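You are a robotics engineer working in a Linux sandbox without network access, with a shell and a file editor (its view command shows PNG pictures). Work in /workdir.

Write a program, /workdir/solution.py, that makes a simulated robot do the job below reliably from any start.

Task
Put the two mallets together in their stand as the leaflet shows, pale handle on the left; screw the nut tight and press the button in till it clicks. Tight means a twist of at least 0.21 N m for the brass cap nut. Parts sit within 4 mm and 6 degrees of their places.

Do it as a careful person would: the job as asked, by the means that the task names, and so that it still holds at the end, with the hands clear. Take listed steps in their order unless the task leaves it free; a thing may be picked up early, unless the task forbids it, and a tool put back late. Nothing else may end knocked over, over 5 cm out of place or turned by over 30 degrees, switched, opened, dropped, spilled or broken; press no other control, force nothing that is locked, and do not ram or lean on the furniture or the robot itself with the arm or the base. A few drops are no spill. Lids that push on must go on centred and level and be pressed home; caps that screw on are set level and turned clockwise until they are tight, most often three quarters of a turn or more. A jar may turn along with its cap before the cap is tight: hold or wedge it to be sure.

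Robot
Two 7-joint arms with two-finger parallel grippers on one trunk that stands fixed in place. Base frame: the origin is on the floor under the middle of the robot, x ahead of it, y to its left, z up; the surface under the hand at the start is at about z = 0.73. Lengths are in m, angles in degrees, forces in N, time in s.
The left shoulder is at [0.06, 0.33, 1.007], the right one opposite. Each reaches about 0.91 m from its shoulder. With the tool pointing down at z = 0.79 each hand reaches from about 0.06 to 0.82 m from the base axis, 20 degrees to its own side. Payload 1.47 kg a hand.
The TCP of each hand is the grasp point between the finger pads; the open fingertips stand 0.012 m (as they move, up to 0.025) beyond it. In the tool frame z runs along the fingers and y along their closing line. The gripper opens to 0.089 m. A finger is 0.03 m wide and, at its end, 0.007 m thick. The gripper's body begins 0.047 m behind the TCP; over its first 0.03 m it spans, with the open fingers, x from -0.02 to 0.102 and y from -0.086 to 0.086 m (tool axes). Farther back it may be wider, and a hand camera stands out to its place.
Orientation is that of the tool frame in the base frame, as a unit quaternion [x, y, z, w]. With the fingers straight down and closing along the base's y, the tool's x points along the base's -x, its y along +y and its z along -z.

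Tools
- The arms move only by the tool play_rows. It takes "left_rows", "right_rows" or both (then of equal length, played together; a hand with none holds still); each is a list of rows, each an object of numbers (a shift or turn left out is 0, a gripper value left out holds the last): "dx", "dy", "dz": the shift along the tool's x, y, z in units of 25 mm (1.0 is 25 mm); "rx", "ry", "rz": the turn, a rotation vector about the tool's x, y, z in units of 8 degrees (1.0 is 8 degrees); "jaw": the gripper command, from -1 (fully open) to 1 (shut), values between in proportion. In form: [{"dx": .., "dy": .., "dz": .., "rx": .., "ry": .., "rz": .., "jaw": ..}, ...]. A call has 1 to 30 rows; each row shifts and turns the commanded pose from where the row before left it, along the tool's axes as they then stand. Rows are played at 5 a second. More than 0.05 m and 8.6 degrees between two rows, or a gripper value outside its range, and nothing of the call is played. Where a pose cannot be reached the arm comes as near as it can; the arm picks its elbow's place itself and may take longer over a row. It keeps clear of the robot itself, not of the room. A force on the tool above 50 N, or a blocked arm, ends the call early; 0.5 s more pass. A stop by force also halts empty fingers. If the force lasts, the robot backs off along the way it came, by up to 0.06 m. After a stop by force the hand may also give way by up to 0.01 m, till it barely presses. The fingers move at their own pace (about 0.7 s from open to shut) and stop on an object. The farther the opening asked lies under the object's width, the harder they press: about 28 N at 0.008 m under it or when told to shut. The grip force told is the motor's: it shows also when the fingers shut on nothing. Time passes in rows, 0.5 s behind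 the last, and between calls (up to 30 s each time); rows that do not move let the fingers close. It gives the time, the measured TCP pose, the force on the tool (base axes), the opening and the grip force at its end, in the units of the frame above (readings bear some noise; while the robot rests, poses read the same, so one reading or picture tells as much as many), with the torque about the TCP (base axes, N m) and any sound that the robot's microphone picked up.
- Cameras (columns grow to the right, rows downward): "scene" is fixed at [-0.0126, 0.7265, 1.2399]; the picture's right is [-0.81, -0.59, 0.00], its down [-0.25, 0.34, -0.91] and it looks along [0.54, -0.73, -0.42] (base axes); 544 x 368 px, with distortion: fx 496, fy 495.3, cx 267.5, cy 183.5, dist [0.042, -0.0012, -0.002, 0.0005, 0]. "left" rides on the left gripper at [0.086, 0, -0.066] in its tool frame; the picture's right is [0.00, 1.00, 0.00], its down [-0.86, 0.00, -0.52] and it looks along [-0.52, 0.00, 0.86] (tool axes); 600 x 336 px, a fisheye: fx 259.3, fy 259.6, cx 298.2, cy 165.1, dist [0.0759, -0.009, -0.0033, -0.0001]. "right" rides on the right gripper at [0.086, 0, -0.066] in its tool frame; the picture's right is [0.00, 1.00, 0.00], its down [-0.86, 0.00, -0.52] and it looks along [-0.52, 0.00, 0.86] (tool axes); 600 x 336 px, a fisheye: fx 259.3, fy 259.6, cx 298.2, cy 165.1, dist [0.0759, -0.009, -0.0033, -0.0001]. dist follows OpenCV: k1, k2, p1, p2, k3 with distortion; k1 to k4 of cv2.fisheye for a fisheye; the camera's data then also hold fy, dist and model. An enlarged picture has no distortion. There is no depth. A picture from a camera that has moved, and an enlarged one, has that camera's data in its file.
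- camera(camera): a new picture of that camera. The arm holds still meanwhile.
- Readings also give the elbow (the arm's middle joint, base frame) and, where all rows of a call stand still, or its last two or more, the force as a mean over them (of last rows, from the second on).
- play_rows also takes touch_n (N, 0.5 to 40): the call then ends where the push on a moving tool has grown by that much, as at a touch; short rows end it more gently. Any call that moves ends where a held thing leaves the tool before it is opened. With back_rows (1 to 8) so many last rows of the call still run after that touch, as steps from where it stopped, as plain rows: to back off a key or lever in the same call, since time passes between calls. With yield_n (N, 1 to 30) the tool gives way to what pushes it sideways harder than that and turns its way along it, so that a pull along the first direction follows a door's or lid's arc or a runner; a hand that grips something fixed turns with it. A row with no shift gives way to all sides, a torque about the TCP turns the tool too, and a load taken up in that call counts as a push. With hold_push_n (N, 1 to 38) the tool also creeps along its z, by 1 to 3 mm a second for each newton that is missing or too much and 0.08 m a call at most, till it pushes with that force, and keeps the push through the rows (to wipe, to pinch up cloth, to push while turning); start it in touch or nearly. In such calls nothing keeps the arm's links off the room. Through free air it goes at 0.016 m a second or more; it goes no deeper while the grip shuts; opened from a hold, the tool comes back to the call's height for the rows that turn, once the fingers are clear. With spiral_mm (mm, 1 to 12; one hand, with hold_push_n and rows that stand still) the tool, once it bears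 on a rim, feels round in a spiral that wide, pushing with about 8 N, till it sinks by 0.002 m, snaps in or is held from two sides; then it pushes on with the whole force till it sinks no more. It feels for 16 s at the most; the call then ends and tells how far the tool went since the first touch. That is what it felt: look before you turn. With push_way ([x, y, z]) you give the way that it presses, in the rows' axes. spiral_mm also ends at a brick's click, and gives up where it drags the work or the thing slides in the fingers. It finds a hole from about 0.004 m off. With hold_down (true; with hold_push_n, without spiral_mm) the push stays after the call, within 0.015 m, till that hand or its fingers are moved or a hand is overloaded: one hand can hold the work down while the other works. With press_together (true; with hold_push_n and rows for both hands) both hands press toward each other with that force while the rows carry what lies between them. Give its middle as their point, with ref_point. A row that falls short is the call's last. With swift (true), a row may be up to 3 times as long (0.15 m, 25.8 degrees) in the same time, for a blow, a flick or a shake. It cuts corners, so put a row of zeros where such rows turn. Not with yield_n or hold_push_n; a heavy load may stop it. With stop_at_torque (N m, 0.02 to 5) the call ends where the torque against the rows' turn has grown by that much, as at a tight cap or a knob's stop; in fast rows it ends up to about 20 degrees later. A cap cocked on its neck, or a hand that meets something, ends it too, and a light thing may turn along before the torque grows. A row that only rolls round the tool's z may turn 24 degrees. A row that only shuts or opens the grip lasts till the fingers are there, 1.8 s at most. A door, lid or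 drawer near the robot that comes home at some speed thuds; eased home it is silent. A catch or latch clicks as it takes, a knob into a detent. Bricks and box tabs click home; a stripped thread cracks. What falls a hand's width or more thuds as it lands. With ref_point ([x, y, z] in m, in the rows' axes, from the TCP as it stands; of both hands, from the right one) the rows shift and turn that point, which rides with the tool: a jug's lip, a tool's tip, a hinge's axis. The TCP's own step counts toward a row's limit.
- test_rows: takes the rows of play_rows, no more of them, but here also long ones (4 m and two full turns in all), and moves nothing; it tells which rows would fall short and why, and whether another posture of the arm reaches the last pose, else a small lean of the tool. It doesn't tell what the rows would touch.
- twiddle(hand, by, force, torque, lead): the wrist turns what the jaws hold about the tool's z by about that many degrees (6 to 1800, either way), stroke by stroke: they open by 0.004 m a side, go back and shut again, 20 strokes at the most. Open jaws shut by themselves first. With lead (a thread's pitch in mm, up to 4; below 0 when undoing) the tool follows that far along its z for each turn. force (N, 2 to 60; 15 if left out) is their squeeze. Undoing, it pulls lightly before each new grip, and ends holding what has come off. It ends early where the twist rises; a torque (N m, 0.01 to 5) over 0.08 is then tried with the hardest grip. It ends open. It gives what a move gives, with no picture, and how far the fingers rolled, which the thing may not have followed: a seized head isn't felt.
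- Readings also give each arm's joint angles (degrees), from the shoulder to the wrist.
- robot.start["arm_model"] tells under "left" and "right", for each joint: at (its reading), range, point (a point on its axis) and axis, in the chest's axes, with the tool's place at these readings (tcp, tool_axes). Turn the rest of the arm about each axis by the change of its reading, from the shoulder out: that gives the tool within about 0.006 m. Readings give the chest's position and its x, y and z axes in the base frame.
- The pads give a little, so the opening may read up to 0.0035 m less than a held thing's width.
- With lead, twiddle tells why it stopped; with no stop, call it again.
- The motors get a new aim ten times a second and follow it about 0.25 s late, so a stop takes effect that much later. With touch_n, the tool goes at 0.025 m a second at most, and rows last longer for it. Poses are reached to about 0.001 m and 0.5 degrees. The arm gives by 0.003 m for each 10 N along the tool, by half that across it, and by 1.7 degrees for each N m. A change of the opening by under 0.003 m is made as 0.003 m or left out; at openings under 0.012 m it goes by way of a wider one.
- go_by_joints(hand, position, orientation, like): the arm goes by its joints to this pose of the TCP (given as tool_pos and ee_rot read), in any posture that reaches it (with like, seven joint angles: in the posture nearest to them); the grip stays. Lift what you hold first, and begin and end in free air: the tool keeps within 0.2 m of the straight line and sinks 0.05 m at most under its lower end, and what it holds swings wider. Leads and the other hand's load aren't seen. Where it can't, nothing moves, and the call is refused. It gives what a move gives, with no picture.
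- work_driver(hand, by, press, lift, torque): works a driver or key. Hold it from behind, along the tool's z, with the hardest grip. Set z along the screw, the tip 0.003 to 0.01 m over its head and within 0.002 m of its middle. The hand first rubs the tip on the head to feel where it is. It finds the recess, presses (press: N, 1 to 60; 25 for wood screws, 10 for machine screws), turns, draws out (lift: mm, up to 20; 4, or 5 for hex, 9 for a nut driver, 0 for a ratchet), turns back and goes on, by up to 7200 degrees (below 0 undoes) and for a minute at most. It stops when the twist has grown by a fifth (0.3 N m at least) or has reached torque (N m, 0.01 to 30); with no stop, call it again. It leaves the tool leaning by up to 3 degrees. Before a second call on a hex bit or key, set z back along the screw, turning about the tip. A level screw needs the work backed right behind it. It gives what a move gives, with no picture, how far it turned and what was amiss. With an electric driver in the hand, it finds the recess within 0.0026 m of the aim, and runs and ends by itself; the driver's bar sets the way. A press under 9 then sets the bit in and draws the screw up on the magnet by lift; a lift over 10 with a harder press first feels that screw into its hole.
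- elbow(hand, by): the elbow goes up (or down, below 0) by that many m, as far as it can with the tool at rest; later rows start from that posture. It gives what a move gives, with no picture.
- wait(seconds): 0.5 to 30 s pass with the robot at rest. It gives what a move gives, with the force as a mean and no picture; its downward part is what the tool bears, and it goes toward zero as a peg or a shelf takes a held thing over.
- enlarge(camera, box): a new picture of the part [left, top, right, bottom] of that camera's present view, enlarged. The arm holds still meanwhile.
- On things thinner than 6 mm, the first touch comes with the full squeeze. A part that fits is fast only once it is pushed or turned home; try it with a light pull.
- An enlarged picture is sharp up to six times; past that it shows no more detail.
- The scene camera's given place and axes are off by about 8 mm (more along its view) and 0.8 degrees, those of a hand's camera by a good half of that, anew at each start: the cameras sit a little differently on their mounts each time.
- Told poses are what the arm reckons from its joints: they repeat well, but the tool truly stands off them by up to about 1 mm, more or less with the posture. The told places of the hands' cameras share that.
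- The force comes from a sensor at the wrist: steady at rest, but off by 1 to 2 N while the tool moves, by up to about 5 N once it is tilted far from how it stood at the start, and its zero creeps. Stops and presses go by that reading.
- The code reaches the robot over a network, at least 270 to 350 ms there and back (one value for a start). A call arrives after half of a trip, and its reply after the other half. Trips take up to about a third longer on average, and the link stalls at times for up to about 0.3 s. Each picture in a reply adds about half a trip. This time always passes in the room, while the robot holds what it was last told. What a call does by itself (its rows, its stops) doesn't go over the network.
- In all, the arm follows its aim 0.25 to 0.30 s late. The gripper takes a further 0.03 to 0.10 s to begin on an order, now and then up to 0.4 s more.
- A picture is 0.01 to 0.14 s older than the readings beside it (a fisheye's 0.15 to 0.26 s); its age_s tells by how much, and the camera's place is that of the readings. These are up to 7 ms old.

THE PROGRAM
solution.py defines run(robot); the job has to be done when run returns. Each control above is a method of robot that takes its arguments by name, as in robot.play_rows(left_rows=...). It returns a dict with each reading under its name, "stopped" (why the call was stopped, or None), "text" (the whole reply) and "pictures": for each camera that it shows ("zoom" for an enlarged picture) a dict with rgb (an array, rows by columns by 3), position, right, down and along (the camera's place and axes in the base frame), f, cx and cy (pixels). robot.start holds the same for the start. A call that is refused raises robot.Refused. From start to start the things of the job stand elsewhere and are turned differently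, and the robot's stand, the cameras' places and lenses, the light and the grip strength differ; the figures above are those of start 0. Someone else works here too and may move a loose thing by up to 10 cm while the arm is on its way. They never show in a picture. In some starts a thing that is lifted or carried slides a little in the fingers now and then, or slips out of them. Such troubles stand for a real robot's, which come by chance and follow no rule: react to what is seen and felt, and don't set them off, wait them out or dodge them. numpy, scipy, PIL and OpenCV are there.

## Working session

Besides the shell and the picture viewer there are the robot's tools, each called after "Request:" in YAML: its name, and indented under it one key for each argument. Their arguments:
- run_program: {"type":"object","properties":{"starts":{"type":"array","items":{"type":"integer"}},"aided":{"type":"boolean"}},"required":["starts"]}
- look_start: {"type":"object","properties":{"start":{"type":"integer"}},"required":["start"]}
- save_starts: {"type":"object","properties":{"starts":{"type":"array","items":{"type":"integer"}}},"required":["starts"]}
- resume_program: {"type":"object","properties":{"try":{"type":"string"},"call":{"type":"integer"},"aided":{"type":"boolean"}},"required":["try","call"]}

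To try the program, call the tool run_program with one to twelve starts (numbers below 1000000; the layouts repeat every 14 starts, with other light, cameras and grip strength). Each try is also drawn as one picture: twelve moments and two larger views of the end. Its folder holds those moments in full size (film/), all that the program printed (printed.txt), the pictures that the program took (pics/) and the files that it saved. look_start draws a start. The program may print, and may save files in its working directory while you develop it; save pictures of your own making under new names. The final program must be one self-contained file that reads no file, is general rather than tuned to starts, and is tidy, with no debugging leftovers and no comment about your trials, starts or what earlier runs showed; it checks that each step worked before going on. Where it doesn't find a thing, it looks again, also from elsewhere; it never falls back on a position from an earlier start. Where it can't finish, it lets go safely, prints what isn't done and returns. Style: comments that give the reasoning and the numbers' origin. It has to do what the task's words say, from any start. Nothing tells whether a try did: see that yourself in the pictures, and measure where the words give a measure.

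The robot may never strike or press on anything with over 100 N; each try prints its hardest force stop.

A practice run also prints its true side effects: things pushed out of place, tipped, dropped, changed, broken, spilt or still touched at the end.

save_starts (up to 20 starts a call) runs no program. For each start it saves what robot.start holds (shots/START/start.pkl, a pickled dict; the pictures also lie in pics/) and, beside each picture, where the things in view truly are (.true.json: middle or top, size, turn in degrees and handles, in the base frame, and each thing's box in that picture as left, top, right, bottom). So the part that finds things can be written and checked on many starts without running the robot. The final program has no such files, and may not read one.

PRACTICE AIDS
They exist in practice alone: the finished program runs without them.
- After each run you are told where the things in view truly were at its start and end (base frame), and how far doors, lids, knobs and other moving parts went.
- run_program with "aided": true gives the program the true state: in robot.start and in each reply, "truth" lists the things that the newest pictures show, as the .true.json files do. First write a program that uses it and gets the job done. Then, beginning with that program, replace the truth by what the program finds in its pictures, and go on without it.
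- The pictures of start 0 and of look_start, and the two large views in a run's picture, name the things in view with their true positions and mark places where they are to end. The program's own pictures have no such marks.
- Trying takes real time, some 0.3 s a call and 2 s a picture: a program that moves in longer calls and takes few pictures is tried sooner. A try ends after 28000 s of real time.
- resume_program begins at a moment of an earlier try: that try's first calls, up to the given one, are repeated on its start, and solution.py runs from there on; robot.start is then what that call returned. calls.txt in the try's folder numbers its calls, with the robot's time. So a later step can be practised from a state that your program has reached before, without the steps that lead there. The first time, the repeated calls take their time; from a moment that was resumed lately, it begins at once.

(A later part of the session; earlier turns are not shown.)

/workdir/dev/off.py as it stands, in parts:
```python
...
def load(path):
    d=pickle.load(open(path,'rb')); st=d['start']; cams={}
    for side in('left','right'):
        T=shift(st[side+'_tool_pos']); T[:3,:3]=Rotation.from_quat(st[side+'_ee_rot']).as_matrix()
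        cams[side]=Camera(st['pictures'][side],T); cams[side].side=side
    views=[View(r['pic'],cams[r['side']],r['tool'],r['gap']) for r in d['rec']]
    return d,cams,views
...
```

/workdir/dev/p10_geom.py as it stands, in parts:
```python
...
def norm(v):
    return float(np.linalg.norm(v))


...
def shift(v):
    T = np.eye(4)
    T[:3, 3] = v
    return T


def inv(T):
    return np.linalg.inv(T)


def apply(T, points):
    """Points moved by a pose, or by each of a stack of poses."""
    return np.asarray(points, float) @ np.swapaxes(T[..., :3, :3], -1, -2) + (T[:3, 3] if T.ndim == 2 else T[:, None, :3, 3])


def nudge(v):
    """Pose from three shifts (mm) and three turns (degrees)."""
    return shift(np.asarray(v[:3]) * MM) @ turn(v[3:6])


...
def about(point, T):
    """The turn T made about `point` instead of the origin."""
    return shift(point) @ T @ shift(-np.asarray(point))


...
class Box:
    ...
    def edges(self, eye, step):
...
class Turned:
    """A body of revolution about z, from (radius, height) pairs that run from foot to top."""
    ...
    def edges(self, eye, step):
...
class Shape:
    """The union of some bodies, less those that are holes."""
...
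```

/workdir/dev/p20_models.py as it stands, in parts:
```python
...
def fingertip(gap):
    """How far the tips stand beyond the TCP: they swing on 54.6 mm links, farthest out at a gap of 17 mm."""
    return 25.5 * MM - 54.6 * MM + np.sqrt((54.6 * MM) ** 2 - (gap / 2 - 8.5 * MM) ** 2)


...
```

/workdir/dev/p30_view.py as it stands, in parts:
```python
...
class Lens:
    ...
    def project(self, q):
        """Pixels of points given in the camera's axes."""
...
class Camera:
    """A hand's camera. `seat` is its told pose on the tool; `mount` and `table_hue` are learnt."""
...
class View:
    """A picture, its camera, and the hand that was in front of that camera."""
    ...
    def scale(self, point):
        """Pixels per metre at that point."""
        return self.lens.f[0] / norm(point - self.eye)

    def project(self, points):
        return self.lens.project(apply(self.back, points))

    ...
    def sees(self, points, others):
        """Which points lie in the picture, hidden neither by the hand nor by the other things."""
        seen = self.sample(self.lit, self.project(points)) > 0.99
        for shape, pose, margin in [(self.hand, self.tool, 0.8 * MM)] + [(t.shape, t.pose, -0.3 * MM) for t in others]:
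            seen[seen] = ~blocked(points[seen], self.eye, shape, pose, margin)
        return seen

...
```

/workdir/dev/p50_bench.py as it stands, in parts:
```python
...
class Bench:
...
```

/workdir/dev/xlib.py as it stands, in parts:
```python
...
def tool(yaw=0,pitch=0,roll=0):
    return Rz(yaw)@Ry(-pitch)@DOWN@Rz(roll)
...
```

```bash
cd /workdir/dev; cat > t44.py <<'E'
from off import *
TN = {'pale handle': 'pale studded handle', 'brown handle': 'brown bored handle', 'dark head': 'dark tapered head', 'cross head': 'pale cross head', 'cap nut': 'brass cap nut', 'button': 'dark wooden button'}
out=pickle.load(open('cache/loads.pkl','rb')); b=Bench(); P={p.name:p for p in b.parts}
for run,c,pl,r,st,pic in out:
    side=r['side']; name,lp=r['load'][side]; part=P[name]
    if not any(n in name for n in sys.argv[1:]): continue
    T=shift(st[side+'_tool_pos']); T[:3,:3]=Rotation.from_quat(st[side+'_ee_rot']).as_matrix()
    cam=Camera(pic,T); cam.mount=r['mount']; cam.table_hue=r['hue']; view=View(r['pic'],cam,r['tool'],r['gap']); tool=r['tool']
    pose,pivot=tool@lp,(fingertip(part.width)-8*MM)*Z
    move=lambda v: tool@about(pivot,nudge(v))@inv(tool)
    ts=[t for n,ts in r['truth'].items() for t in ts if 'centre' in t and (n==TN.get(name,name) or ('ferrule' in name and 'ferrule' in n))]
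    t=min(ts,key=lambda t:norm(np.array(t['centre'])-apply(pose,part.shape.middle)))
    def err(v): return np.round(tool[:3,:3].T@(apply(move(v)@pose,part.shape.middle)-t['centre'])*1000,1)
    vt,s_t=fit([view],[Placed(part.shape,pose)],move,(1,1,0.01,0.01,0.01,0.01),1.5*MM)
    vf,s_f=fit([view],[Placed(part.shape,pose)],move,(3,1,3,0.3,4,0.3),2.5*MM)
    print(run,c,name[:8],pl.split('tilt')[1][:3],'tt',t['tilt'],'prior',err(np.zeros(6)),'tight',np.round(vt[:2],1),err(vt),round(s_t[0],2),'free',np.round(vf[[0,2,4]],1),err(vf),round(s_f[0],2))
E
OMP_NUM_THREADS=1 timeout 560 python3 t44.py button nut
```

```text
021_start1 389 cap nut  2  tt 0 prior [ 2.5  0.4 -0.5] tight [-0.6 -1.2] [ 1.9 -0.8 -0.5] 0.64 free [-1.1  0.7 -2.1] [ 1.3 -0.8  0.2] 0.72
021_start1 560 button  15 tt 1 prior [-0.4 -0.2 -1. ] tight [ 1.3 -0.3] [ 0.8 -0.5 -0.9] 0.41 free [0.4 0.3 3. ] [ 0.3 -0.4 -0.3] 0.86
021_start12 200 cap nut  0  tt 0 prior [ 1.6  0.2 -1.4] tight [0.7 0.3] [ 2.3  0.5 -1.4] 0.34 free [-1.5  2.3 -2.2] [0.  0.4 0.9] 0.73
021_start12 321 button  30 tt 1 prior [-0.4 -0.1  2. ] tight [-1.6 -0.1] [-2.  -0.2  2. ] 0.57 free [-0.1 -1.  -1. ] [-0.6  0.1  0.9] 0.85
024_start2 208 cap nut  0  tt 1 prior [-0.4  0.4 -0.9] tight [-0.1 -1.2] [-0.4 -0.8 -0.9] 0.62 free [-0.7  0.9 -1.7] [-1.1 -0.7 -0. ] 0.69
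024_start2 234 cap nut  0  tt 0 prior [ 0.5  0.1 -0.2] tight [-1.5  0.2] [-0.9  0.2 -0.2] 0.47 free [-0.1 -1.1 -0.5] [ 0.4  0.2 -1.3] 0.57
024_start2 331 button  15 tt 1 prior [ 0.1 -0.2  0.2] tight [-0.7 -0.1] [-0.6 -0.3  0.2] 0.85 free [-0.7 -0.5  3.2] [-0.1 -0.4  0.1] 0.88
024_start3 157 cap nut  0  tt 0 prior [-0.   1.6 -1.2] tight [ 0.6 -0.6] [ 0.6  1.  -1.2] 0.66 free [ 1.7 -1.5  2.7] [ 1.7  1.1 -2.8] 0.66
024_start3 180 cap nut  0  tt 1 prior [-0.5 -0.3 -0.4] tight [-0.5  0.5] [-1.   0.2 -0.4] 0.54 free [-0.9  0.6 -2.2] [-1.5  0.3  0.1] 0.7
024_start3 248 button  0  tt 2 prior [ 0.9  1.  -0.9] tight [0.1 0.6] [ 1.   1.5 -0.9] 0.42 free [-1.7  1.9 -0.8] [-0.8  1.3  1.1] 0.81
024_start4 156 cap nut  0  tt 0 prior [-0.   0.  -2.1] tight [1.1 0.1] [ 1.1  0.1 -2.1] 0.35 free [-0.1  0.8  1.9] [-0.1  0.2 -1.3] 0.68
024_start4 174 cap nut  0  tt 0 prior [ 0.9 -0.2 -0.2] tight [-0.3  1. ] [ 0.6  0.7 -0.2] 0.64 free [-1.1  1.  -2.1] [-0.2  0.8  0.8] 0.7
024_start4 253 button  15 tt 2 prior [1.  0.1 0.2] tight [-0.2  1.1] [0.8 1.2 0.2] 0.54 free [-0.3 -0.2  3.2] [1.  1.1 0.3] 0.82
025_start0 202 cap nut  0  tt 0 prior [ 0.2 -1.1 -1.1] tight [-1.  -0.2] [-0.9 -1.3 -1.1] 0.65 free [-1.5  0.5 -0.7] [-1.4 -1.1 -0.6] 0.63
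025_start0 227 cap nut  0  tt 0 prior [ 1.   0.4 -0.9] tight [-0.9 -0.1] [ 0.1  0.3 -0.9] 0.64 free [-1.8  1.2 -2. ] [-0.9  0.3  0.2] 0.75
025_start0 300 button  0  tt 0 prior [ 0.1 -1.   1.8] tight [-1.3 -1. ] [-1.3 -2.   1.8] 0.66 free [-2.   0.7 -1.2] [-2.1 -1.9  2.5] 0.72
025_start10 197 cap nut  0  tt 0 prior [-0.7  0.1  0.2] tight [ 0.1 -0.1] [-0.5 -0.   0.1] 0.6 free [-0.1  0.5 -2. ] [-0.8 -0.   0.6] 0.69
025_start10 262 button  15 tt 1 prior [ 0.5 -1.2 -0.9] tight [-0.2  0. ] [ 0.3 -1.1 -0.9] 0.89 free [-0.1 -0.6  3.1] [ 0.8 -1.1 -1.1] 0.92
025_start11 233 cap nut  0  tt 1 prior [-0.1 -0.1 -1. ] tight [0.1 1. ] [ 0.1  0.8 -1. ] 0.62 free [-0.3  0.5 -0.7] [-0.4  0.6 -0.5] 0.6
025_start11 302 button  15 tt 1 prior [ 1.  -0.2 -0.6] tight [0.5 1.1] [ 1.4  0.9 -0.6] 0.56 free [-0.6  0.3  2.3] [ 0.6  0.8 -0. ] 0.8
025_start13 162 cap nut  2  tt 1 prior [ 0.2 -0.3  0.2] tight [-0.9  0.7] [-0.7  0.4  0.2] 0.61 free [-1.3  0.7 -2.1] [-1.2  0.4  0.8] 0.73
025_start13 236 button  0  tt 0 prior [ 0.1  0.3 -0.4] tight [-0.1  0.1] [ 0.   0.4 -0.4] 0.41 free [-2.3  2.5 -1. ] [-2.3  0.4  2.2] 0.67
025_start6 54 button  0  tt 0 prior [ 0.2 -0.6 -0. ] tight [ 0.7 -0.1] [ 0.9 -0.7 -0. ] 0.4 free [0.1 1.2 1.2] [ 0.4 -0.6  1. ] 0.71
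025_start6 212 cap nut  0  tt 0 prior [ 1.1 -0.9 -0.2] tight [-0.6  0.1] [ 0.5 -0.8 -0.2] 0.65 free [-0.  -1.1  2.5] [ 1.2 -0.8 -1.3] 0.68
025_start6 235 cap nut  0  tt 0 prior [ 0.8 -0.7  0.1] tight [-1.3  1.1] [-0.5  0.4  0.1] 0.49 free [-1.5  0.3 -2.1] [-0.8  0.4  0.4] 0.71
025_start6 349 button  60 tt 90 prior [ 0.4  0.  -0.3] tight [-0.4  0.1] [ 0.   0.1 -0.3] 0.68 free [-0.2  0.8 -3.2] [ 0.1 -0.1  0.1] 0.72
025_start7 54 button  0  tt 1 prior [-0.2 -1.  -0.1] tight [0.2 0.7] [-0.  -0.3 -0.1] 0.4 free [0.2 0.6 1.9] [-0.  -0.3  0.3] 0.74
025_start7 258 cap nut  0  tt 1 prior [-0.5 -0.6 -0.5] tight [0.4 0.6] [-0.1 -0.1 -0.5] 0.59 free [-0.5  1.2 -1.7] [-1.1 -0.2  0.7] 0.71
025_start7 335 button  0  tt 1 prior [-0.5 -0.2  1.1] tight [-0.5  0.1] [-1.  -0.1  1.1] 0.67 free [-1.2  0.7 -0.9] [-1.8 -0.2  1.8] 0.72
025_start8 291 cap nut  30 tt 90 prior [ 1.8  0.9 -1.4] tight [-0.8  0. ] [ 1.1  0.9 -1.4] 0.49 free [-3.   2.7 -2.1] [-1.4  0.8  1.5] 0.76
025_start8 312 cap nut  15 tt 45 prior [-0.6  0.2 -0.8] tight [1.1 0.3] [ 0.5  0.5 -0.8] 0.6 free [-0.1  1.3  1.8] [-0.7  0.4  0.4] 0.81
025_start8 369 cap nut  60 tt 90 prior [0.5 0.2 0.3] tight [-1.  -0.5] [-0.5 -0.3  0.3] 0.69 free [-4.1  2.7  6.2] [-3.2 -0.2  4.3] 0.87
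025_start8 427 cap nut  30 tt 90 prior [-0.1  0.2  0.1] tight [-0.2  0.2] [-0.3  0.4  0.1] 0.54 free [-0.8  1.1 -2. ] [-1.2  0.2  1.3] 0.76
025_start8 490 cap nut  60 tt 0 prior [ 0.6  0.6 -1.1] tight [0.  0.2] [ 0.6  0.8 -1.1] 0.65 free [-1.6 -0.   5.8] [-0.6  0.8 -0. ] 0.7
025_start8 509 cap nut  0  tt 0 prior [-0.1  0.4 -0.6] tight [-0.1  0.5] [-0.3  0.9 -0.6] 0.61 free [-1.2  1.4 -2. ] [-1.4  0.9  0.8] 0.71
025_start8 620 button  0  tt 0 prior [0.3 0.2 0.7] tight [-0.9  0.3] [-0.6  0.5  0.7] 0.64 free [-0.7 -0.2  2. ] [-0.2  0.5  0.5] 0.63
025_start9 173 cap nut  0  tt 1 prior [-0.4 -0.6 -3.1] tight [2.3 0.5] [ 1.9 -0.1 -3.1] 0.26 free [-0.5  3.2 -3.2] [-1.1 -0.5  0. ] 0.73
025_start9 199 cap nut  0  tt 1 prior [ 0.5 -0.1 -1.3] tight [0.1 0. ] [ 0.6 -0.1 -1.3] 0.47 free [-1.6  1.8 -1.9] [-1.1 -0.1  0.5] 0.71
025_start9 263 button  0  tt 0 prior [-0.6 -0.6  0.5] tight [ 0.3 -0.1] [-0.3 -0.7  0.5] 0.47 free [-0.1  0.6  1.2] [-0.6 -0.7  1.2] 0.66
029_start28 161 cap nut  0  tt 0 prior [-0.2 -0.5 -1.9] tight [1.6 0.3] [ 1.5 -0.2 -1.9] 0.29 free [-0.9  2.6 -1.9] [-1.1 -0.3  0.7] 0.7
029_start28 186 cap nut  0  tt 0 prior [ 0.3 -0.3 -1. ] tight [0.2 0.1] [ 0.6 -0.2 -1. ] 0.64 free [-0.7  1.4 -2.1] [-0.5 -0.3  0.3] 0.76
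029_start28 297 button  0  tt 0 prior [-0.1 -0.1 -0.3] tight [ 0.  -0.1] [-0.1 -0.2 -0.3] 0.45 free [-0.6  1.   1.5] [-0.6 -0.2  0.7] 0.66
032_start31 184 cap nut  0  tt 0 prior [-1.   0.2 -0.5] tight [ 0.5 -0.4] [-0.4 -0.2 -0.5] 0.65 free [0.3 0.1 0.3] [-0.6  0.  -0.4] 0.66
032_start31 202 cap nut  0  tt 0 prior [-0.5  1.2 -0.6] tight [-0.4 -0.6] [-0.9  0.6 -0.6] 0.63 free [-1.4  1.3 -1.8] [-2.   0.6  0.7] 0.69
032_start31 274 button  0  tt 0 prior [ 0.3 -0.3  0.6] tight [-0.4 -0.2] [-0.1 -0.5  0.6] 0.65 free [-1.6  1.4 -0.9] [-1.3 -0.5  2. ] 0.83
032_start32 174 cap nut  0  tt 0 prior [ 0.9  0.2 -0.7] tight [-0.4  0.1] [ 0.5  0.3 -0.7] 0.62 free [-0.2 -0.5  2.4] [ 0.8  0.5 -1.3] 0.66
032_start32 194 cap nut  0  tt 0 prior [-0.3  0.4 -0.7] tight [ 1.2 -0.1] [ 0.8  0.2 -0.7] 0.36 free [-0.6  2.  -2.1] [-1.   0.2  1.3] 0.68
032_start32 269 button  15 tt 1 prior [0.6 0.2 0.8] tight [-0.5 -0.3] [ 0.1 -0.2  0.8] 0.78 free [-0.6 -0.3  2.9] [ 0.3 -0.2  0.8] 0.81
032_start32 343 button  15 tt 1 prior [ 0.5 -1.   0.3] tight [-0.4  0.2] [ 0.  -0.8  0.3] 0.73 free [-0.6 -0.3  3.1] [ 0.2 -0.7  0.5] 0.81
032_start32 418 button  15 tt 1 prior [-0.2 -0.5  1. ] tight [-0.4 -0.1] [-0.6 -0.6  1. ] 0.78 free [-0.4 -0.5  3. ] [-0.3 -0.6  0.9] 0.81
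032_start32 502 button  15 tt 2 prior [ 0.2 -0.3 -0.1] tight [-0.2 -0.2] [ 0.  -0.5 -0. ] 0.44 free [-1.   0.1  3.3] [-0.3 -0.5  0.5] 0.81
032_start32 581 button  15 tt 1 prior [ 1.1 -0.3  0.5] tight [-0.2  0.1] [ 0.9 -0.2  0.5] 0.73 free [-0.5 -0.1  2.9] [ 1.  -0.2  0.8] 0.81
032_start32 656 button  15 tt 0 prior [-0.7 -0.1  1.3] tight [-0.1 -0.2] [-0.7 -0.3  1.3] 0.8 free [ 0.3 -0.9  3. ] [ 0.  -0.4  0.7] 0.81
032_start32 731 button  15 tt 0 prior [ 0.8 -0.1  1.1] tight [-1.4 -0.1] [-0.6 -0.2  1.1] 0.8 free [-1.1 -0.8  3.1] [ 0.  -0.2  0.8] 0.81
032_start32 827 button  15 tt 1 prior [0.6 0.  0.7] tight [-0.3 -0.1] [ 0.2 -0.   0.7] 0.76 free [-0.3 -0.7  3.8] [ 0.8 -0.   0.5] 0.8
032_start32 905 button  15 tt 1 prior [-0.8 -0.5 -0.1] tight [ 2. -0.] [ 1.3 -0.5 -0.1] 0.29 free [0.6 0.4 3.3] [ 0.2 -0.5  0.8] 0.81
032_start33 267 cap nut  0  tt 1 prior [ 0.2  0.9 -1.8] tight [ 0.7 -0.9] [ 0.9  0.1 -1.8] 0.41 free [-1.5  2.3 -2.1] [-1.4  0.2  0.5] 0.74
032_start33 329 button  0  tt 0 prior [-0.2  0.1  0.6] tight [-1.5 -0.2] [-1.7 -0.1  0.6] 0.64 free [-2.5  1.  -1.4] [-2.8 -0.2  1.6] 0.68
032_start34 55 button  0  tt 0 prior [-0.1  1.1 -0.4] tight [-0.4 -1. ] [-0.4  0.  -0.4] 0.37 free [-0.9  0.9  1.1] [-1.   0.1  0.3] 0.69
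032_start34 204 cap nut  0  tt 0 prior [-0.8  0.2 -1.7] tight [-0.  -0.1] [-0.8  0.2 -1.7] 0.62 free [-0.8  1.1 -1.6] [-1.6  0.2 -0.7] 0.68
032_start34 225 cap nut  0  tt 0 prior [ 0.8 -0.7 -1.2] tight [-0.1  0. ] [ 0.6 -0.7 -1.2] 0.53 free [-1.4  1.6 -1.9] [-0.7 -0.7  0.3] 0.69
032_start34 296 button  15 tt 0 prior [ 0.8 -0.6 -1. ] tight [0.  0.6] [ 0.9 -0.  -1. ] 0.59 free [-0.8  0.   2.7] [ 0.4  0.  -0.6] 0.78
032_start35 57 button  0  tt 0 prior [ 0.5 -0.2  0.3] tight [-1.2  0.1] [-0.7 -0.2  0.3] 0.7 free [-1.5  0.4  0.8] [-1.  -0.2  0.6] 0.7
032_start35 232 cap nut  0  tt 0 prior [0.5 0.2 0.4] tight [-0.2 -0.3] [ 0.3 -0.1  0.4] 0.61 free [-0.9  1.  -2.7] [-0.4 -0.1  1.3] 0.72
032_start35 309 button  0  tt 0 prior [1.5 1.3 0.6] tight [-0.8 -0.4] [0.8 0.9 0.6] 0.48 free [-2.9  2.4 -1.3] [-1.5  0.9  3. ] 0.72
032_start35 392 button  0  tt 1 prior [0.9 0.5 0.8] tight [-0.5  0. ] [0.4 0.5 0.8] 0.48 free [-2.3  2.1 -0.9] [-1.5  0.4  2.9] 0.74
032_start36 212 cap nut  0  tt 0 prior [-0.2 -0.8 -0.6] tight [0.2 0.7] [ 0.  -0.1 -0.6] 0.6 free [-0.7  1.3 -2.5] [-0.9 -0.2  0.7] 0.7
032_start36 398 button  0  tt 1 prior [-0.6 -0.1  0.6] tight [-0.   1.1] [-0.6  1.   0.6] 0.68 free [-0.1  0.   0.9] [-0.6  1.   0.7] 0.68
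032_start36 485 button  0  tt 1 prior [ 0.7 -0.2  0. ] tight [-0.9  0.6] [-0.2  0.3  0. ] 0.65 free [-1.   0.2  1.5] [-0.2  0.3  0.3] 0.7
032_start36 546 button  60 tt 90 prior [-0.4  0.6  0.3] tight [0.  0.3] [-0.4  0.9  0.3] 0.66 free [ 0.2  0.9 -3.3] [-0.4  0.7  0.8] 0.69
032_start36 638 button  20 tt 3 prior [ 1.3  0.7 -1. ] tight [-0.8 -0.8] [ 0.5 -0.1 -1. ] 0.7 free [-1.6  0.9 -0.1] [-0.3  0.  -0.2] 0.86
032_start37 172 cap nut  0  tt 0 prior [-0.1 -0.7 -0.2] tight [-0.   0.2] [-0.1 -0.5 -0.2] 0.59 free [-0.7  0.8 -0.8] [-0.8 -0.3  0.6] 0.59
032_start37 197 cap nut  0  tt 1 prior [-0.4 -0.3 -0.5] tight [-0.3  0.1] [-0.7 -0.2 -0.5] 0.63 free [-0.8  0.7 -1.7] [-1.3 -0.2  0.2] 0.72
032_start37 263 button  0  tt 0 prior [ 1.2 -0.   0. ] tight [-0.7 -0. ] [ 0.5 -0.   0. ] 0.62 free [-1.3  0.7  0.3] [-0.1 -0.1  0.8] 0.72
032_start38 172 cap nut  0  tt 0 prior [-0.2 -0.4 -0.3] tight [ 0.1 -0.1] [-0.2 -0.5 -0.3] 0.54 free [-1.1  1.6 -2.1] [-1.4 -0.6  1.3] 0.7
032_start38 238 button  15 tt 0 prior [-0.3 -0.4  0. ] tight [-0.5  0.4] [-0.8  0.   0.1] 0.88 free [-0.5 -0.3  2.3] [-0.6  0.  -0. ] 0.91
032_start38 319 button  15 tt 1 prior [ 0.2 -0.1  0.1] tight [-0.7  0.3] [-0.5  0.2  0.1] 0.88 free [-0.6 -0.6  2.8] [-0.   0.2 -0.1] 0.91
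032_start38 398 button  15 tt 1 prior [-0.5  0.4 -0. ] tight [-0.7  0.1] [-1.2  0.5 -0. ] 0.89 free [-0.3 -0.8  2.8] [-0.5  0.5 -0.5] 0.92
032_start38 479 button  15 tt 1 prior [-0.3  0.4  0.9] tight [-0.6  0.2] [-0.9  0.6  0.9] 0.89 free [-0.1 -1.   2.7] [-0.1  0.6  0.3] 0.91
032_start38 557 button  15 tt 1 prior [-0.8  0.   0.3] tight [-0.4  0.3] [-1.2  0.4  0.3] 0.9 free [ 0.1 -0.9  2.5] [-0.4  0.4 -0.2] 0.92
```

```bash
cd /workdir/dev; cat > t45.py <<'E'
from off import *
out=pickle.load(open('cache/loads.pkl','rb')); b=Bench(); P={p.name:p for p in b.parts}
ims=[]
for run,c,pl,r,st,pic in out:
    if (run,c) not in [('032_start38',238),('032_start31',274),('025_start6',349),('032_start38',172),('025_start8',369),('025_start8',312)]: continue
    side=r['side']; name,lp=r['load'][side]; part=P[name]
    T=shift(st[side+'_tool_pos']); T[:3,:3]=Rotation.from_quat(st[side+'_ee_rot']).as_matrix()
    cam=Camera(pic,T); cam.mount=r['mount']; cam.table_hue=r['hue']; view=View(r['pic'],cam,r['tool'],r['gap']); tool=r['tool']
    pose=tool@lp
    im=np.ascontiguousarray(np.clip((np.asarray(r['pic']['rgb'])[...,::-1]/255.)**0.6*255,0,255).astype(np.uint8))
    p,_=part.shape.edges(apply(inv(pose),view.eye),8/view.scale(apply(pose,part.shape.middle))); Q=apply(pose,p); Q=Q[view.sees(Q,[])]
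    for u in np.round(view.project(Q)).astype(int):
        if 0<=u[0]<im.shape[1] and 0<=u[1]<im.shape[0]: cv2.circle(im,tuple(map(int,u)),1,(0,255,0),-1)
    print(im.shape); ims.append(cv2.resize(im,(560,560)))
cv2.imwrite('/tmp/m.png',np.vstack([np.hstack(ims[:3]),np.hstack(ims[3:6])]))
E
OMP_NUM_THREADS=1 timeout 560 python3 t45.py; cat p10_geom.py | sed -n 60,211p
```

```text
(600, 600, 3)
(600, 600, 3)
(600, 600, 3)
(600, 600, 3)
(600, 600, 3)
(600, 600, 3)


def angle(a, b):
    return float(np.degrees(np.arccos(np.clip(np.dot(unit(a), unit(b)), -1, 1))))


def heading(v):
    return float(np.degrees(np.arctan2(v[1], v[0])))


def wrap(degrees, period=360.0):
    return (degrees + period / 2) % period - period / 2


def align(a, b):
    """The smallest turn that takes direction a to direction b."""
    axis = np.cross(a, b)
    return turn(unit(axis) if norm(axis) > 1e-9 else X, angle(a, b))


def about(point, T):
    """The turn T made about `point` instead of the origin."""
    return shift(point) @ T @ shift(-np.asarray(point))


def yawed(pose, point, degrees):
    """The pose turned about the vertical through `point` of its own frame."""
    return about(apply(pose, point), turn(Z, degrees)) @ pose


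def blend(A, B, s):
    """The pose a share s of the way from A to B: straight, and turning evenly."""
    T = A @ turn(rotvec(inv(A) @ B), s)
    T[:3, 3] = A[:3, 3] + s * (B[:3, 3] - A[:3, 3])
    return T


# ---------------------------------------------------------------------------
# Shapes: boxes and turned bodies. They serve to predict edges in pictures and
# to keep the hands clear of things.
# ---------------------------------------------------------------------------
class Box:
    def __init__(self, low, high, stuff=None, frame=np.eye(4)):
        low, high = np.array(low) * MM, np.array(high) * MM
        self.frame, self.half = frame @ shift((low + high) / 2), (high - low) / 2
        self.back, self.stuff, self.hole = inv(self.frame), stuff, False

    def distance(self, p):
        """Signed distance from points in the box's own frame; negative inside."""
        d = np.abs(p) - self.half
        return np.linalg.norm(np.maximum(d, 0), axis=-1) + np.minimum(d.max(-1), 0)

    def edges(self, eye, step):
        for i in range(3):
            j, k = (i + 1) % 3, (i + 2) % 3
            n = max(2, int(2 * self.half[i] / step))
            for a, b in ((1, 1), (1, -1), (-1, 1), (-1, -1)):
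                if a * eye[j] > self.half[j] or b * eye[k] > self.half[k]:
                    p = np.zeros((n, 3))
                    p[:, i] = ((np.arange(n) + 0.5) / n * 2 - 1) * self.half[i]
                    p[:, j], p[:, k] = a * self.half[j], b * self.half[k]
                    yield p, np.tile(np.eye(3)[i], (n, 1))

    def skin(self, step):
        lines = [np.linspace(-h, h, int(np.ceil(2 * h / step)) + 1) for h in self.half]
        points = np.stack(np.meshgrid(*lines), -1).reshape(-1, 3)
        return points[self.distance(points) > -1e-9]


class Turned:
    """A body of revolution about z, from (radius, height) pairs that run from foot to top."""

    def __init__(self, profile, stuff=None, frame=np.eye(4), hole=False):
        self.r, self.z = np.array(profile, float).T * MM
        self.frame, self.back, self.stuff, self.hole = frame, inv(frame), stuff, hole
        self.normals = unit(np.c_[np.diff(self.z), -np.diff(self.r)]) * (-1 if hole else 1)

    def distance(self, p):
        rim = self.r > 0
        side = np.hypot(p[..., 0], p[..., 1]) - np.interp(p[..., 2], self.z[rim], self.r[rim])
        end = np.maximum(self.z[0] - p[..., 2], p[..., 2] - self.z[-1])
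        return np.hypot(np.maximum(side, 0), np.maximum(end, 0)) + np.minimum(np.maximum(side, end), 0)

    def edges(self, eye, step):
        rho, toward = np.hypot(eye[0], eye[1]) + 1e-9, np.arctan2(eye[1], eye[0])
        for i in range(1, len(self.r) - 1):
            # A circle shows where the profile has a corner, or where the surface turns out of sight.
            n = max(8, int(2 * np.pi * self.r[i] / step))
            phi = np.arange(n) * 2 * np.pi / n
            below, above = (m[0] * (rho * np.cos(phi - toward) - self.r[i]) + m[1] * (eye[2] - self.z[i]) > 0
                            for m in self.normals[i - 1:i + 1])
            corner = self.normals[i - 1] @ self.normals[i] < np.cos(np.radians(35))
            phi = phi[self.hole | (below != above) | (corner & below)]
            c, s = np.cos(phi), np.sin(phi)
            yield np.c_[self.r[i] * c, self.r[i] * s, self.z[i] + 0 * c], np.c_[-s, c, 0 * c]
        for i, (out, up) in enumerate(self.normals):
            # The two lines along which the line of sight grazes a cone.
            cosine = (self.r[i] - up * (eye[2] - self.z[i]) / out) / rho if out > 0.05 else 2
            if abs(cosine) < 1:
                for phi in toward + np.array([-1, 1]) * np.arccos(cosine):
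                    a, b = (np.array([self.r[k] * np.cos(phi), self.r[k] * np.sin(phi), self.z[k]])
                            for k in (i, i + 1))
                    n = max(1, round(norm(b - a) / step))
                    yield a + np.outer((np.arange(n) + 0.5) / n, b - a), np.tile(unit(b - a), (n, 1))

    def skin(self, step):
        run = np.r_[0, np.cumsum(np.hypot(np.diff(self.r), np.diff(self.z)))]
        corners = run[1:-1][(self.normals[1:] * self.normals[:-1]).sum(1) < np.cos(np.radians(35))]
        rings = []
        for s in np.r_[np.arange(0, run[-1], step), corners, run[-1]]:
            r, z = np.interp(s, run, self.r), np.interp(s, run, self.z)
            phi = np.linspace(0, 2 * np.pi, 4 * int(np.pi * r / 2 / step + 1), endpoint=False)
            rings.append(np.c_[r * np.cos(phi), r * np.sin(phi), z + 0 * phi])
        return np.vstack(rings)


class Shape:
    """The union of some bodies, less those that are holes."""

    def __init__(self, *bodies):
        self.bodies = bodies
        self.hull = self.skin(8 * MM)
        self.middle = (self.hull.min(0) + self.hull.max(0)) / 2
        self.radius = np.linalg.norm(self.hull - self.middle, axis=1).max()

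    def distance(self, points, holes=False):
        d = np.min([b.distance(apply(b.back, points)) for b in self.bodies if not b.hole], axis=0)
        for b in self.bodies:
            if b.hole and holes:
                d = np.maximum(d, -b.distance(apply(b.back, points)))
        return d

    def in_sight(self, points, eye):
        """Which points the shape does not hide from the eye itself."""
        along = np.geomspace(0.8 * MM, 2 * self.radius, 28)[:, None, None] * unit(eye - points)
        return self.distance(points + along, holes=True).min(0) > -0.15 * MM

    def edges(self, eye, step):
        """Visible edge points about `step` apart, with their tangents."""
        found = [(apply(b.frame, p), t @ b.frame[:3, :3].T)
                 for b in self.bodies for p, t in b.edges(apply(b.back, eye), step)]
        points, tangents = (np.vstack(a) for a in zip(*found))
        keep = (np.abs(self.distance(points, holes=True)) < 0.3 * MM) & self.in_sight(points, eye)
        return points[keep], tangents[keep]

    def skin(self, step, stuff=None):
        """Points about `step` apart on the outside of all bodies, or of those made of `stuff`."""
        points = np.vstack([apply(b.frame, b.skin(step)) for b in self.bodies if not b.hole and stuff in (None, b.stuff)])
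        return points[self.distance(points, holes=True) < 0.5 * MM]


Placed = namedtuple("Placed", "shape pose")
```

View /tmp/m.png

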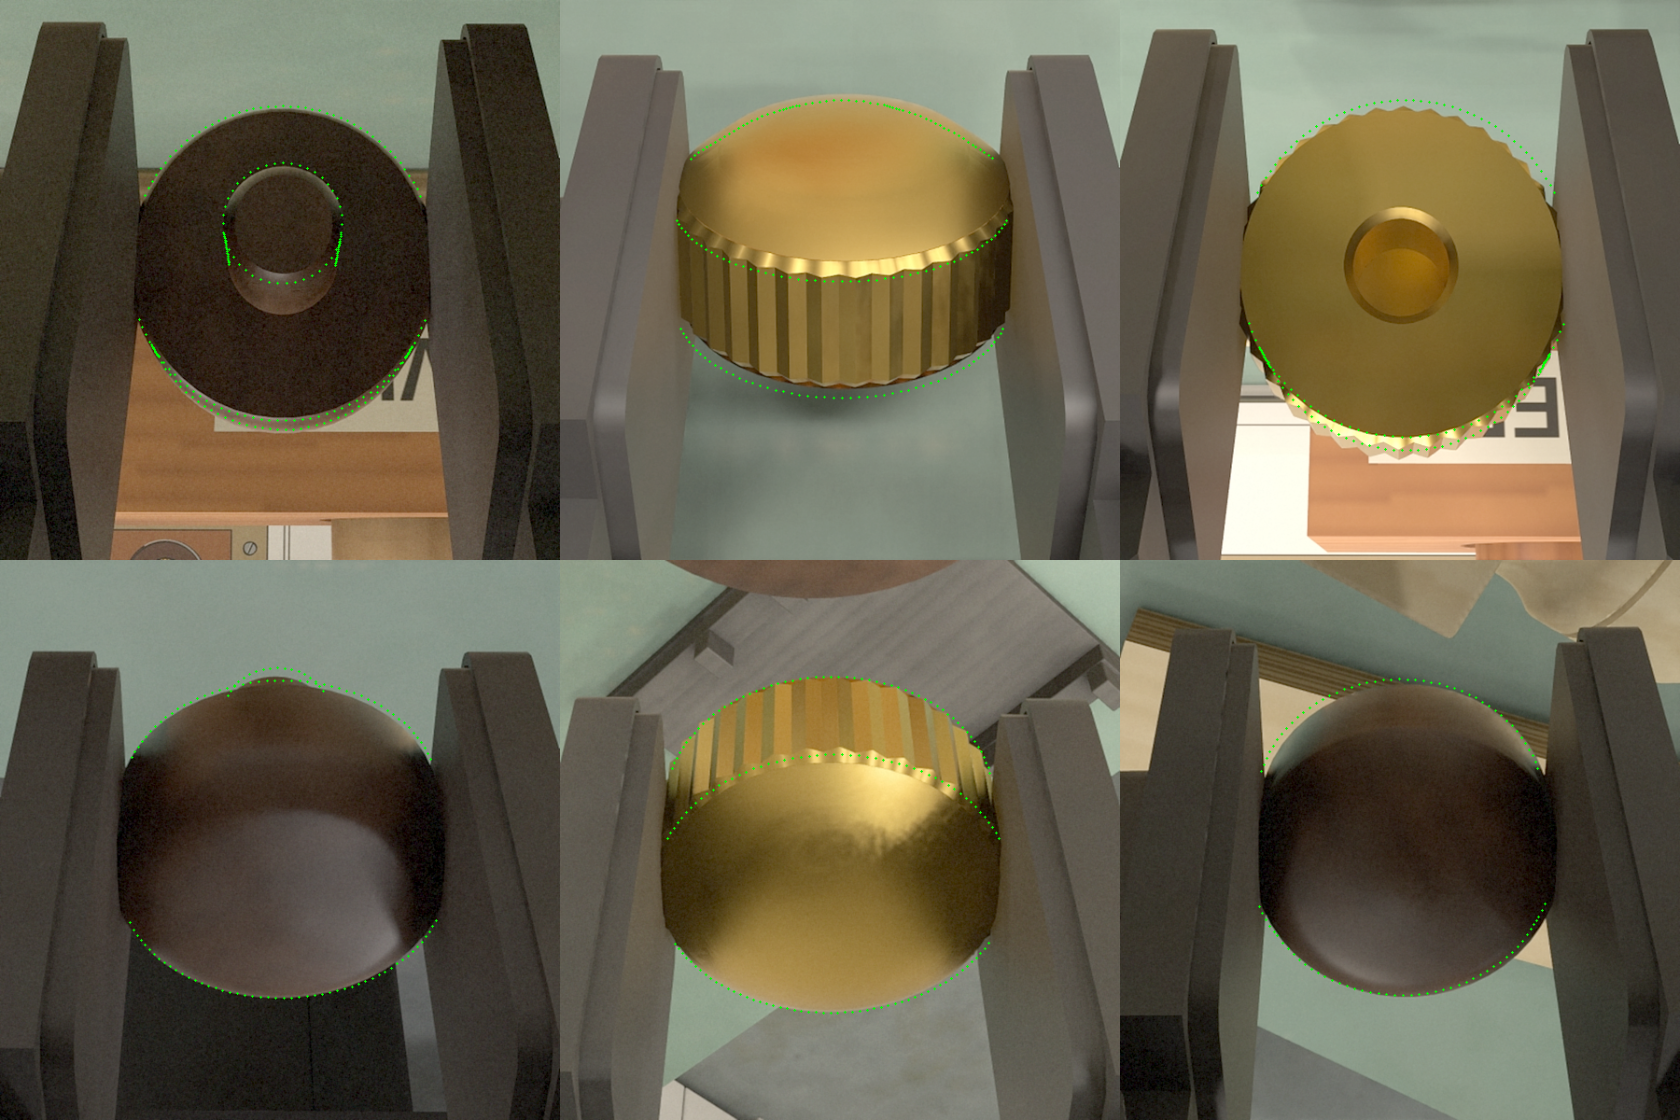

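```bash
cd /workdir/dev; cat > t46.py <<'E'
# refine the button's / nut's profile on the load pictures
from off import *
from scipy.optimize import minimize
which=sys.argv[1]
TN = {'cap nut': 'brass cap nut', 'button': 'dark wooden button'}
out=pickle.load(open('cache/loads.pkl','rb')); b=Bench(); P={p.name:p for p in b.parts}; data=[]; seen={}
for run,c,pl,r,st,pic in out:
    side=r['side']; name,lp=r['load'][side]; part=P[name]
    if which not in name: continue
    key=(run,pl.split('tilt')[1][:3]); seen[key]=seen.get(key,0)+1
    if seen[key]>1: continue
    T=shift(st[side+'_tool_pos']); T[:3,:3]=Rotation.from_quat(st[side+'_ee_rot']).as_matrix()
    cam=Camera(pic,T); cam.mount=r['mount']; cam.table_hue=r['hue']; view=View(r['pic'],cam,r['tool'],r['gap']); tool=r['tool']
    t=r['truth'][TN[name]][0]; pose=tool@lp
    data.append((view,tool,pose,np.array(t['centre']),part.width,key))
print(len(data))
def shape(p):
    if which=='button':
        R,cl,z1,r2,z2,r3,z3=p
        return Shape(Turned([(0,0),(4.2,0),(4.95,0.8),(4.95,13),(R-cl,13),(R,13+cl),(R,z1),(R-0.7,(z1+z2)/2+0.15),(r2,z2),(r3,z3),(0,25)],'dark'))
    R,cl,z1,z2,z3,z4=p
    return Shape(Turned([(0,0),(R-cl,0),(R,cl),(R,z1),(12.7,z2),(10.5,z3),(7.5,z4),(3.7,16.7),(0,17.1)],'brass'))
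def ev(p,show=False):
    s=shape(p); E=[];S=[]
    for view,tool,pose,c,w,key in data:
        pivot=(fingertip(w)-8*MM)*Z; move=lambda v: tool@about(pivot,nudge(v))@inv(tool)
        v,sup=fit([view],[Placed(s,pose)],move,(3,1,3,0.3,4,0.3),2.5*MM)
        e=tool[:3,:3].T@(apply(move(v)@pose,s.middle)-c)*1000; E.append([e[0],e[2],v[4]]); S.append(sup[0])
        if show: print(key,np.round(E[-1],1),round(S[-1],2))
    E=np.array(E); cost=np.mean(np.minimum((E/[1,1,1.5])**2,9).sum(1))-15*np.mean(S)
    print(np.round(p,2),'mean',np.round(E.mean(0),2),'sd',np.round(E.std(0),2),'sup',round(np.mean(S),3),round(cost,2),flush=True)
    return cost
p=np.array(eval(sys.argv[2]),float); best=ev(p); t0=time.time()
for step in eval(sys.argv[3]):
    for i in range(len(p)):
        for sgn in (1,-1):
            ok=False
            while time.time()-t0<500:
                q=p.copy(); q[i]+=sgn*step*(0.5 if i==0 else 1)
                if q[1]<0.05: break
                c=ev(q)
                if c<best-0.01: p,best,ok=q,c,True
                else: break
            if ok: break
print('BEST'); ev(p,True)
E
(OMP_NUM_THREADS=1 timeout 570 python3 t46.py button "[13.9,0.5,21.3,11.4,24,6.9,24.7]" "(0.4,0.2)" > /tmp/b.txt 2>&1 &) ; OMP_NUM_THREADS=1 timeout 560 python3 t46.py nut "[14.9,0.7,10.5,12.3,13.9,15.5]" "(0.4,0.2)" > /tmp/n.txt 2>&1; sleep 5; head -3 /tmp/b.txt; sed -n '/BEST/,$p' /tmp/b.txt;  head -3 /tmp/n.txt; sed -n '/BEST/,$p' /tmp/n.txt
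```

```text
26
[13.9  0.5 21.3 11.4 24.   6.9 24.7] mean [0.01 0.32 0.19] sd [0.86 0.82 1.21] sup 0.799 -9.8
[14.1  0.5 21.3 11.4 24.   6.9 24.7] mean [-0.92  1.2   0.39] sd [0.72 0.67 0.95] sup 0.819 -8.56
25
[14.9  0.7 10.5 12.3 13.9 15.5] mean [ 1.23 -1.56 -0.57] sd [0.99 0.95 1.7 ] sup 0.7 -3.94
[15.1  0.7 10.5 12.3 13.9 15.5] mean [ 0.35 -0.65 -0.23] sd [1.02 1.01 1.98] sup 0.689 -6.19
BEST
('021_start1', ' 2 ') [ 2.1 -0.3 -1.1] 0.73
('021_start12', ' 0 ') [ 0.7  0.3 -1.2] 0.73
('024_start2', ' 0 ') [-0.5 -0.5 -0.7] 0.72
('024_start3', ' 0 ') [ 1.7 -2.6  2.7] 0.46
('024_start4', ' 0 ') [ 0.3 -1.5  2.2] 0.52
('025_start0', ' 0 ') [-1.2 -0.4 -1.4] 0.73
('025_start10', ' 0 ') [-0.3  0.2 -1.2] 0.72
('025_start11', ' 0 ') [-0.4 -0.4 -0.5] 0.54
('025_start13', ' 2 ') [-0.7  0.4 -1.1] 0.76
('025_start6', ' 0 ') [ 1.6 -1.5  2.8] 0.51
('025_start7', ' 0 ') [-0.6  0.4 -1. ] 0.72
('025_start8', ' 30') [-0.1 -0.4 -0. ] 0.71
('025_start8', ' 15') [ 0.3 -0.7  0.8] 0.68
('025_start8', ' 60') [0.1 0.1 0.5] 0.67
('025_start8', ' 0 ') [-0.8  0.3 -1.1] 0.74
('025_start9', ' 0 ') [-0.7 -0.2 -2.3] 0.76
('029_start28', ' 0 ') [-0.7  0.4 -1.1] 0.74
('032_start31', ' 0 ') [-0.8  0.1 -0.7] 0.57
('032_start32', ' 0 ') [ 1.4 -1.6  2.6] 0.45
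('032_start33', ' 0 ') [-0.7 -0.  -1.2] 0.74
('032_start34', ' 0 ') [-1.1 -1.  -0.9] 0.72
('032_start35', ' 0 ') [ 0.2  0.8 -1.8] 0.73
('032_start36', ' 0 ') [-0.4  0.2 -1.3] 0.76
('032_start37', ' 0 ') [-0.8  0.9 -1.4] 0.7
('032_start38', ' 0 ') [-0.9  0.9 -1.1] 0.71
[15.2  0.7 10.5 12.1 13.5 15.5] mean [-0.09 -0.25 -0.39] sd [0.9  0.84 1.44] sup 0.673 -7.52
```

```bash
sleep 20; cat /tmp/b.txt | tail -60; tail -45 /tmp/n.txt | head -20
```

```text
[13.9  0.5 21.3 11.4 24.   6.9 24.7] mean [0.01 0.32 0.19] sd [0.86 0.82 1.21] sup 0.799 -9.8
[14.1  0.5 21.3 11.4 24.   6.9 24.7] mean [-0.92  1.2   0.39] sd [0.72 0.67 0.95] sup 0.819 -8.56
[13.7  0.5 21.3 11.4 24.   6.9 24.7] mean [ 1.1  -0.73  0.2 ] sd [0.94 0.86 1.47] sup 0.776 -7.31
[13.9  0.9 21.3 11.4 24.   6.9 24.7] mean [ 0.45 -0.03 -0.35] sd [1.09 1.07 1.41] sup 0.782 -8.62
[13.9  0.1 21.3 11.4 24.   6.9 24.7] mean [-0.32  0.56  0.76] sd [0.79 0.73 1.5 ] sup 0.805 -9.24
[13.9  0.5 21.7 11.4 24.   6.9 24.7] mean [-0.31  0.72  0.25] sd [0.93 0.92 1.16] sup 0.8 -9.05
[13.9  0.5 20.9 11.4 24.   6.9 24.7] mean [ 0.3  -0.07  0.08] sd [0.79 0.74 1.19] sup 0.807 -10.2
[13.9  0.5 20.5 11.4 24.   6.9 24.7] mean [ 0.55 -0.41 -0.08] sd [0.74 0.68 1.18] sup 0.804 -9.95
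[13.9  0.5 20.9 11.8 24.   6.9 24.7] mean [ 1.74 -1.31  0.04] sd [2.38 1.73 5.68] sup 0.462 2.36
[13.9  0.5 20.9 11.  24.   6.9 24.7] mean [ 0.04 -0.06 -2.47] sd [0.59 0.69 3.9 ] sup 0.58 -4.26
[13.9  0.5 20.9 11.4 24.4  6.9 24.7] mean [ 1.14 -0.88 -0.31] sd [2.06 1.7  8.68] sup 0.494 1.27
[13.9  0.5 20.9 11.4 23.6  6.9 24.7] mean [ 0.52 -0.39 -0.1 ] sd [0.72 0.64 1.12] sup 0.811 -10.26
[13.9  0.5 20.9 11.4 23.2  6.9 24.7] mean [ 0.71 -0.68 -0.38] sd [0.64 0.56 1.11] sup 0.81 -9.86
[13.9  0.5 20.9 11.4 23.6  7.3 24.7] mean [ 0.52 -0.39 -0.1 ] sd [0.72 0.64 1.12] sup 0.811 -10.26
[13.9  0.5 20.9 11.4 23.6  6.5 24.7] mean [ 0.52 -0.39 -0.1 ] sd [0.72 0.64 1.12] sup 0.811 -10.26
[13.9  0.5 20.9 11.4 23.6  6.9 25.1] mean [ 0.52 -0.4  -0.1 ] sd [0.71 0.64 1.12] sup 0.812 -10.26
[13.9  0.5 20.9 11.4 23.6  6.9 24.3] mean [ 0.52 -0.39 -0.1 ] sd [0.72 0.64 1.12] sup 0.811 -10.26
[14.   0.5 20.9 11.4 23.6  6.9 24.7] mean [0.06 0.05 0.02] sd [0.66 0.59 1.02] sup 0.813 -10.96
[14.1  0.5 20.9 11.4 23.6  6.9 24.7] mean [-0.41  0.49  0.14] sd [0.62 0.54 0.95] sup 0.818 -10.78
[14.   0.7 20.9 11.4 23.6  6.9 24.7] mean [ 0.27 -0.11 -0.23] sd [0.73 0.65 1.18] sup 0.807 -10.43
[14.   0.3 20.9 11.4 23.6  6.9 24.7] mean [-0.08  0.16  0.27] sd [0.64 0.57 1.09] sup 0.812 -10.86
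[14.   0.5 21.1 11.4 23.6  6.9 24.7] mean [-0.1   0.25  0.03] sd [0.67 0.61 0.97] sup 0.814 -10.91
[14.   0.5 20.7 11.4 23.6  6.9 24.7] mean [ 0.23 -0.16  0.01] sd [0.64 0.57 1.04] sup 0.812 -10.89
[14.   0.5 20.9 11.6 23.6  6.9 24.7] mean [0.06 0.05 0.02] sd [0.66 0.59 1.02] sup 0.813 -10.96
[14.   0.5 20.9 11.2 23.6  6.9 24.7] mean [-0.23  0.13 -2.2 ] sd [0.61 0.54 3.68] sup 0.599 -4.71
[14.   0.5 20.9 11.4 23.8  6.9 24.7] mean [-0.05  0.21  0.11] sd [0.68 0.62 1.03] sup 0.815 -10.85
[14.   0.5 20.9 11.4 23.4  6.9 24.7] mean [ 0.17 -0.11 -0.1 ] sd [0.63 0.56 1.  ] sup 0.813 -10.99
[14.   0.5 20.9 11.4 23.2  6.9 24.7] mean [ 0.25 -0.24 -0.24] sd [0.62 0.54 1.09] sup 0.812 -10.86
[14.   0.5 20.9 11.4 23.4  7.1 24.7] mean [ 0.17 -0.11 -0.1 ] sd [0.63 0.56 1.  ] sup 0.813 -10.99
[14.   0.5 20.9 11.4 23.4  6.7 24.7] mean [ 0.17 -0.11 -0.1 ] sd [0.63 0.56 1.  ] sup 0.813 -10.99
[14.   0.5 20.9 11.4 23.4  6.9 24.9] mean [ 0.17 -0.11 -0.1 ] sd [0.63 0.56 1.  ] sup 0.813 -10.99
[14.   0.5 20.9 11.4 23.4  6.9 24.5] mean [ 0.17 -0.11 -0.1 ] sd [0.63 0.56 1.  ] sup 0.813 -10.99
BEST
('021_start1', ' 15') [ 0.5 -0.7  0.8] 0.86
('021_start12', ' 30') [-0.7  0.8 -2. ] 0.85
('024_start2', ' 15') [-0.  -0.3  0.7] 0.88
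('024_start3', ' 0 ') [ 1.2 -0.9 -0.1] 0.88
('024_start4', ' 15') [ 1.1 -0.   0.8] 0.79
('025_start0', ' 0 ') [ 0.1  0.5 -0.6] 0.73
('025_start10', ' 15') [ 0.9 -1.4  0.5] 0.92
('025_start11', ' 15') [ 0.8 -0.5  0.1] 0.8
('025_start13', ' 0 ') [-0.6  0.7 -0.3] 0.79
('025_start6', ' 0 ') [ 0.8  0.4 -0.7] 0.85
('025_start6', ' 60') [ 0.6 -0.6 -0.8] 0.7
('025_start7', ' 0 ') [ 0.3 -0.3  0. ] 0.84
('025_start8', ' 0 ') [ 0.1 -0.  -0.2] 0.82
('025_start9', ' 0 ') [-0.   0.4 -0.4] 0.82
('029_start28', ' 0 ') [-0.2  0.1 -0.5] 0.83
('032_start31', ' 0 ') [ 0.2  0.4 -0.8] 0.87
('032_start32', ' 15') [0.4 0.5 0.4] 0.81
('032_start33', ' 0 ') [-1.5  0.6 -0.6] 0.75
('032_start34', ' 0 ') [-0.5 -0.4 -0.5] 0.79
('032_start34', ' 15') [ 0.7 -1.1  0.8] 0.72
('032_start35', ' 0 ') [-0.4 -0.1 -0.8] 0.85
('032_start36', ' 0 ') [ 0.  -0.1 -0.6] 0.76
('032_start36', ' 60') [-0.1  0.3 -0.8] 0.65
('032_start36', ' 20') [-0.  -0.   3.8] 0.84
('032_start37', ' 0 ') [ 0.9 -0.4 -0.5] 0.81
('032_start38', ' 15') [-0.4 -0.4 -0.1] 0.91
[14.   0.5 20.9 11.4 23.4  6.9 24.7] mean [ 0.17 -0.11 -0.1 ] sd [0.63 0.56 1.  ] sup 0.813 -10.99
[15.3  0.7 10.5 12.3 13.5 15.5] mean [-0.47  0.12 -0.27] sd [0.96 0.91 1.47] sup 0.669 -7.07
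[15.3  0.7 10.5 12.3 13.1 15.5] mean [-0.25 -0.14  0.05] sd [1.27 1.35 1.89] sup 0.656 -4.8
[15.3  0.7 10.5 12.3 13.5 15.9] mean [-0.19 -0.22  0.19] sd [1.25 1.34 1.86] sup 0.633 -4.61
[15.3  0.7 10.5 12.3 13.5 15.1] mean [-0.49  0.15 -0.26] sd [1.   0.94 1.49] sup 0.674 -6.95
[15.4  0.7 10.5 12.3 13.5 15.5] mean [-0.87  0.51 -0.17] sd [0.93 0.91 1.48] sup 0.661 -6.21
[15.2  0.7 10.5 12.3 13.5 15.5] mean [-0.07 -0.27 -0.37] sd [0.96 0.9  1.48] sup 0.677 -7.33
[15.1  0.7 10.5 12.3 13.5 15.5] mean [ 0.32 -0.62 -0.28] sd [0.97 0.96 1.89] sup 0.683 -6.49
[15.2  0.9 10.5 12.3 13.5 15.5] mean [ 0.43 -0.73 -0.1 ] sd [0.99 0.91 1.54] sup 0.66 -6.32
[15.2  0.5 10.5 12.3 13.5 15.5] mean [-0.53  0.15 -0.61] sd [0.97 0.98 1.57] sup 0.684 -6.78
[15.2  0.7 10.7 12.3 13.5 15.5] mean [-0.48  0.28 -0.6 ] sd [0.94 0.94 1.54] sup 0.686 -7.0
[15.2  0.7 10.3 12.3 13.5 15.5] mean [ 0.46 -0.95  0.04] sd [1.06 1.06 1.76] sup 0.668 -5.55
[15.2  0.7 10.5 12.5 13.5 15.5] mean [-0.08 -0.27 -0.27] sd [1.02 0.97 1.65] sup 0.686 -6.97
[15.2  0.7 10.5 12.1 13.5 15.5] mean [-0.09 -0.25 -0.39] sd [0.9  0.84 1.44] sup 0.673 -7.52
[15.2  0.7 10.5 11.9 13.5 15.5] mean [ 0.   -0.34 -0.33] sd [1.05 1.01 1.56] sup 0.668 -6.69
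[15.2  0.7 10.5 12.1 13.7 15.5] mean [-0.02 -0.32 -0.34] sd [1.05 1.   1.55] sup 0.677 -6.85
[15.2  0.7 10.5 12.1 13.3 15.5] mean [ 0.04 -0.39 -0.29] sd [1.14 1.1  1.66] sup 0.668 -6.32
[15.2  0.7 10.5 12.1 13.5 15.7] mean [-0.02 -0.33 -0.31] sd [1.1  1.05 1.64] sup 0.67 -6.45
[15.2  0.7 10.5 12.1 13.5 15.3] mean [-0.1  -0.24 -0.39] sd [0.91 0.84 1.44] sup 0.674 -7.51
BEST
('021_start1', ' 2 ') [ 2.1 -0.3 -1.1] 0.73
```

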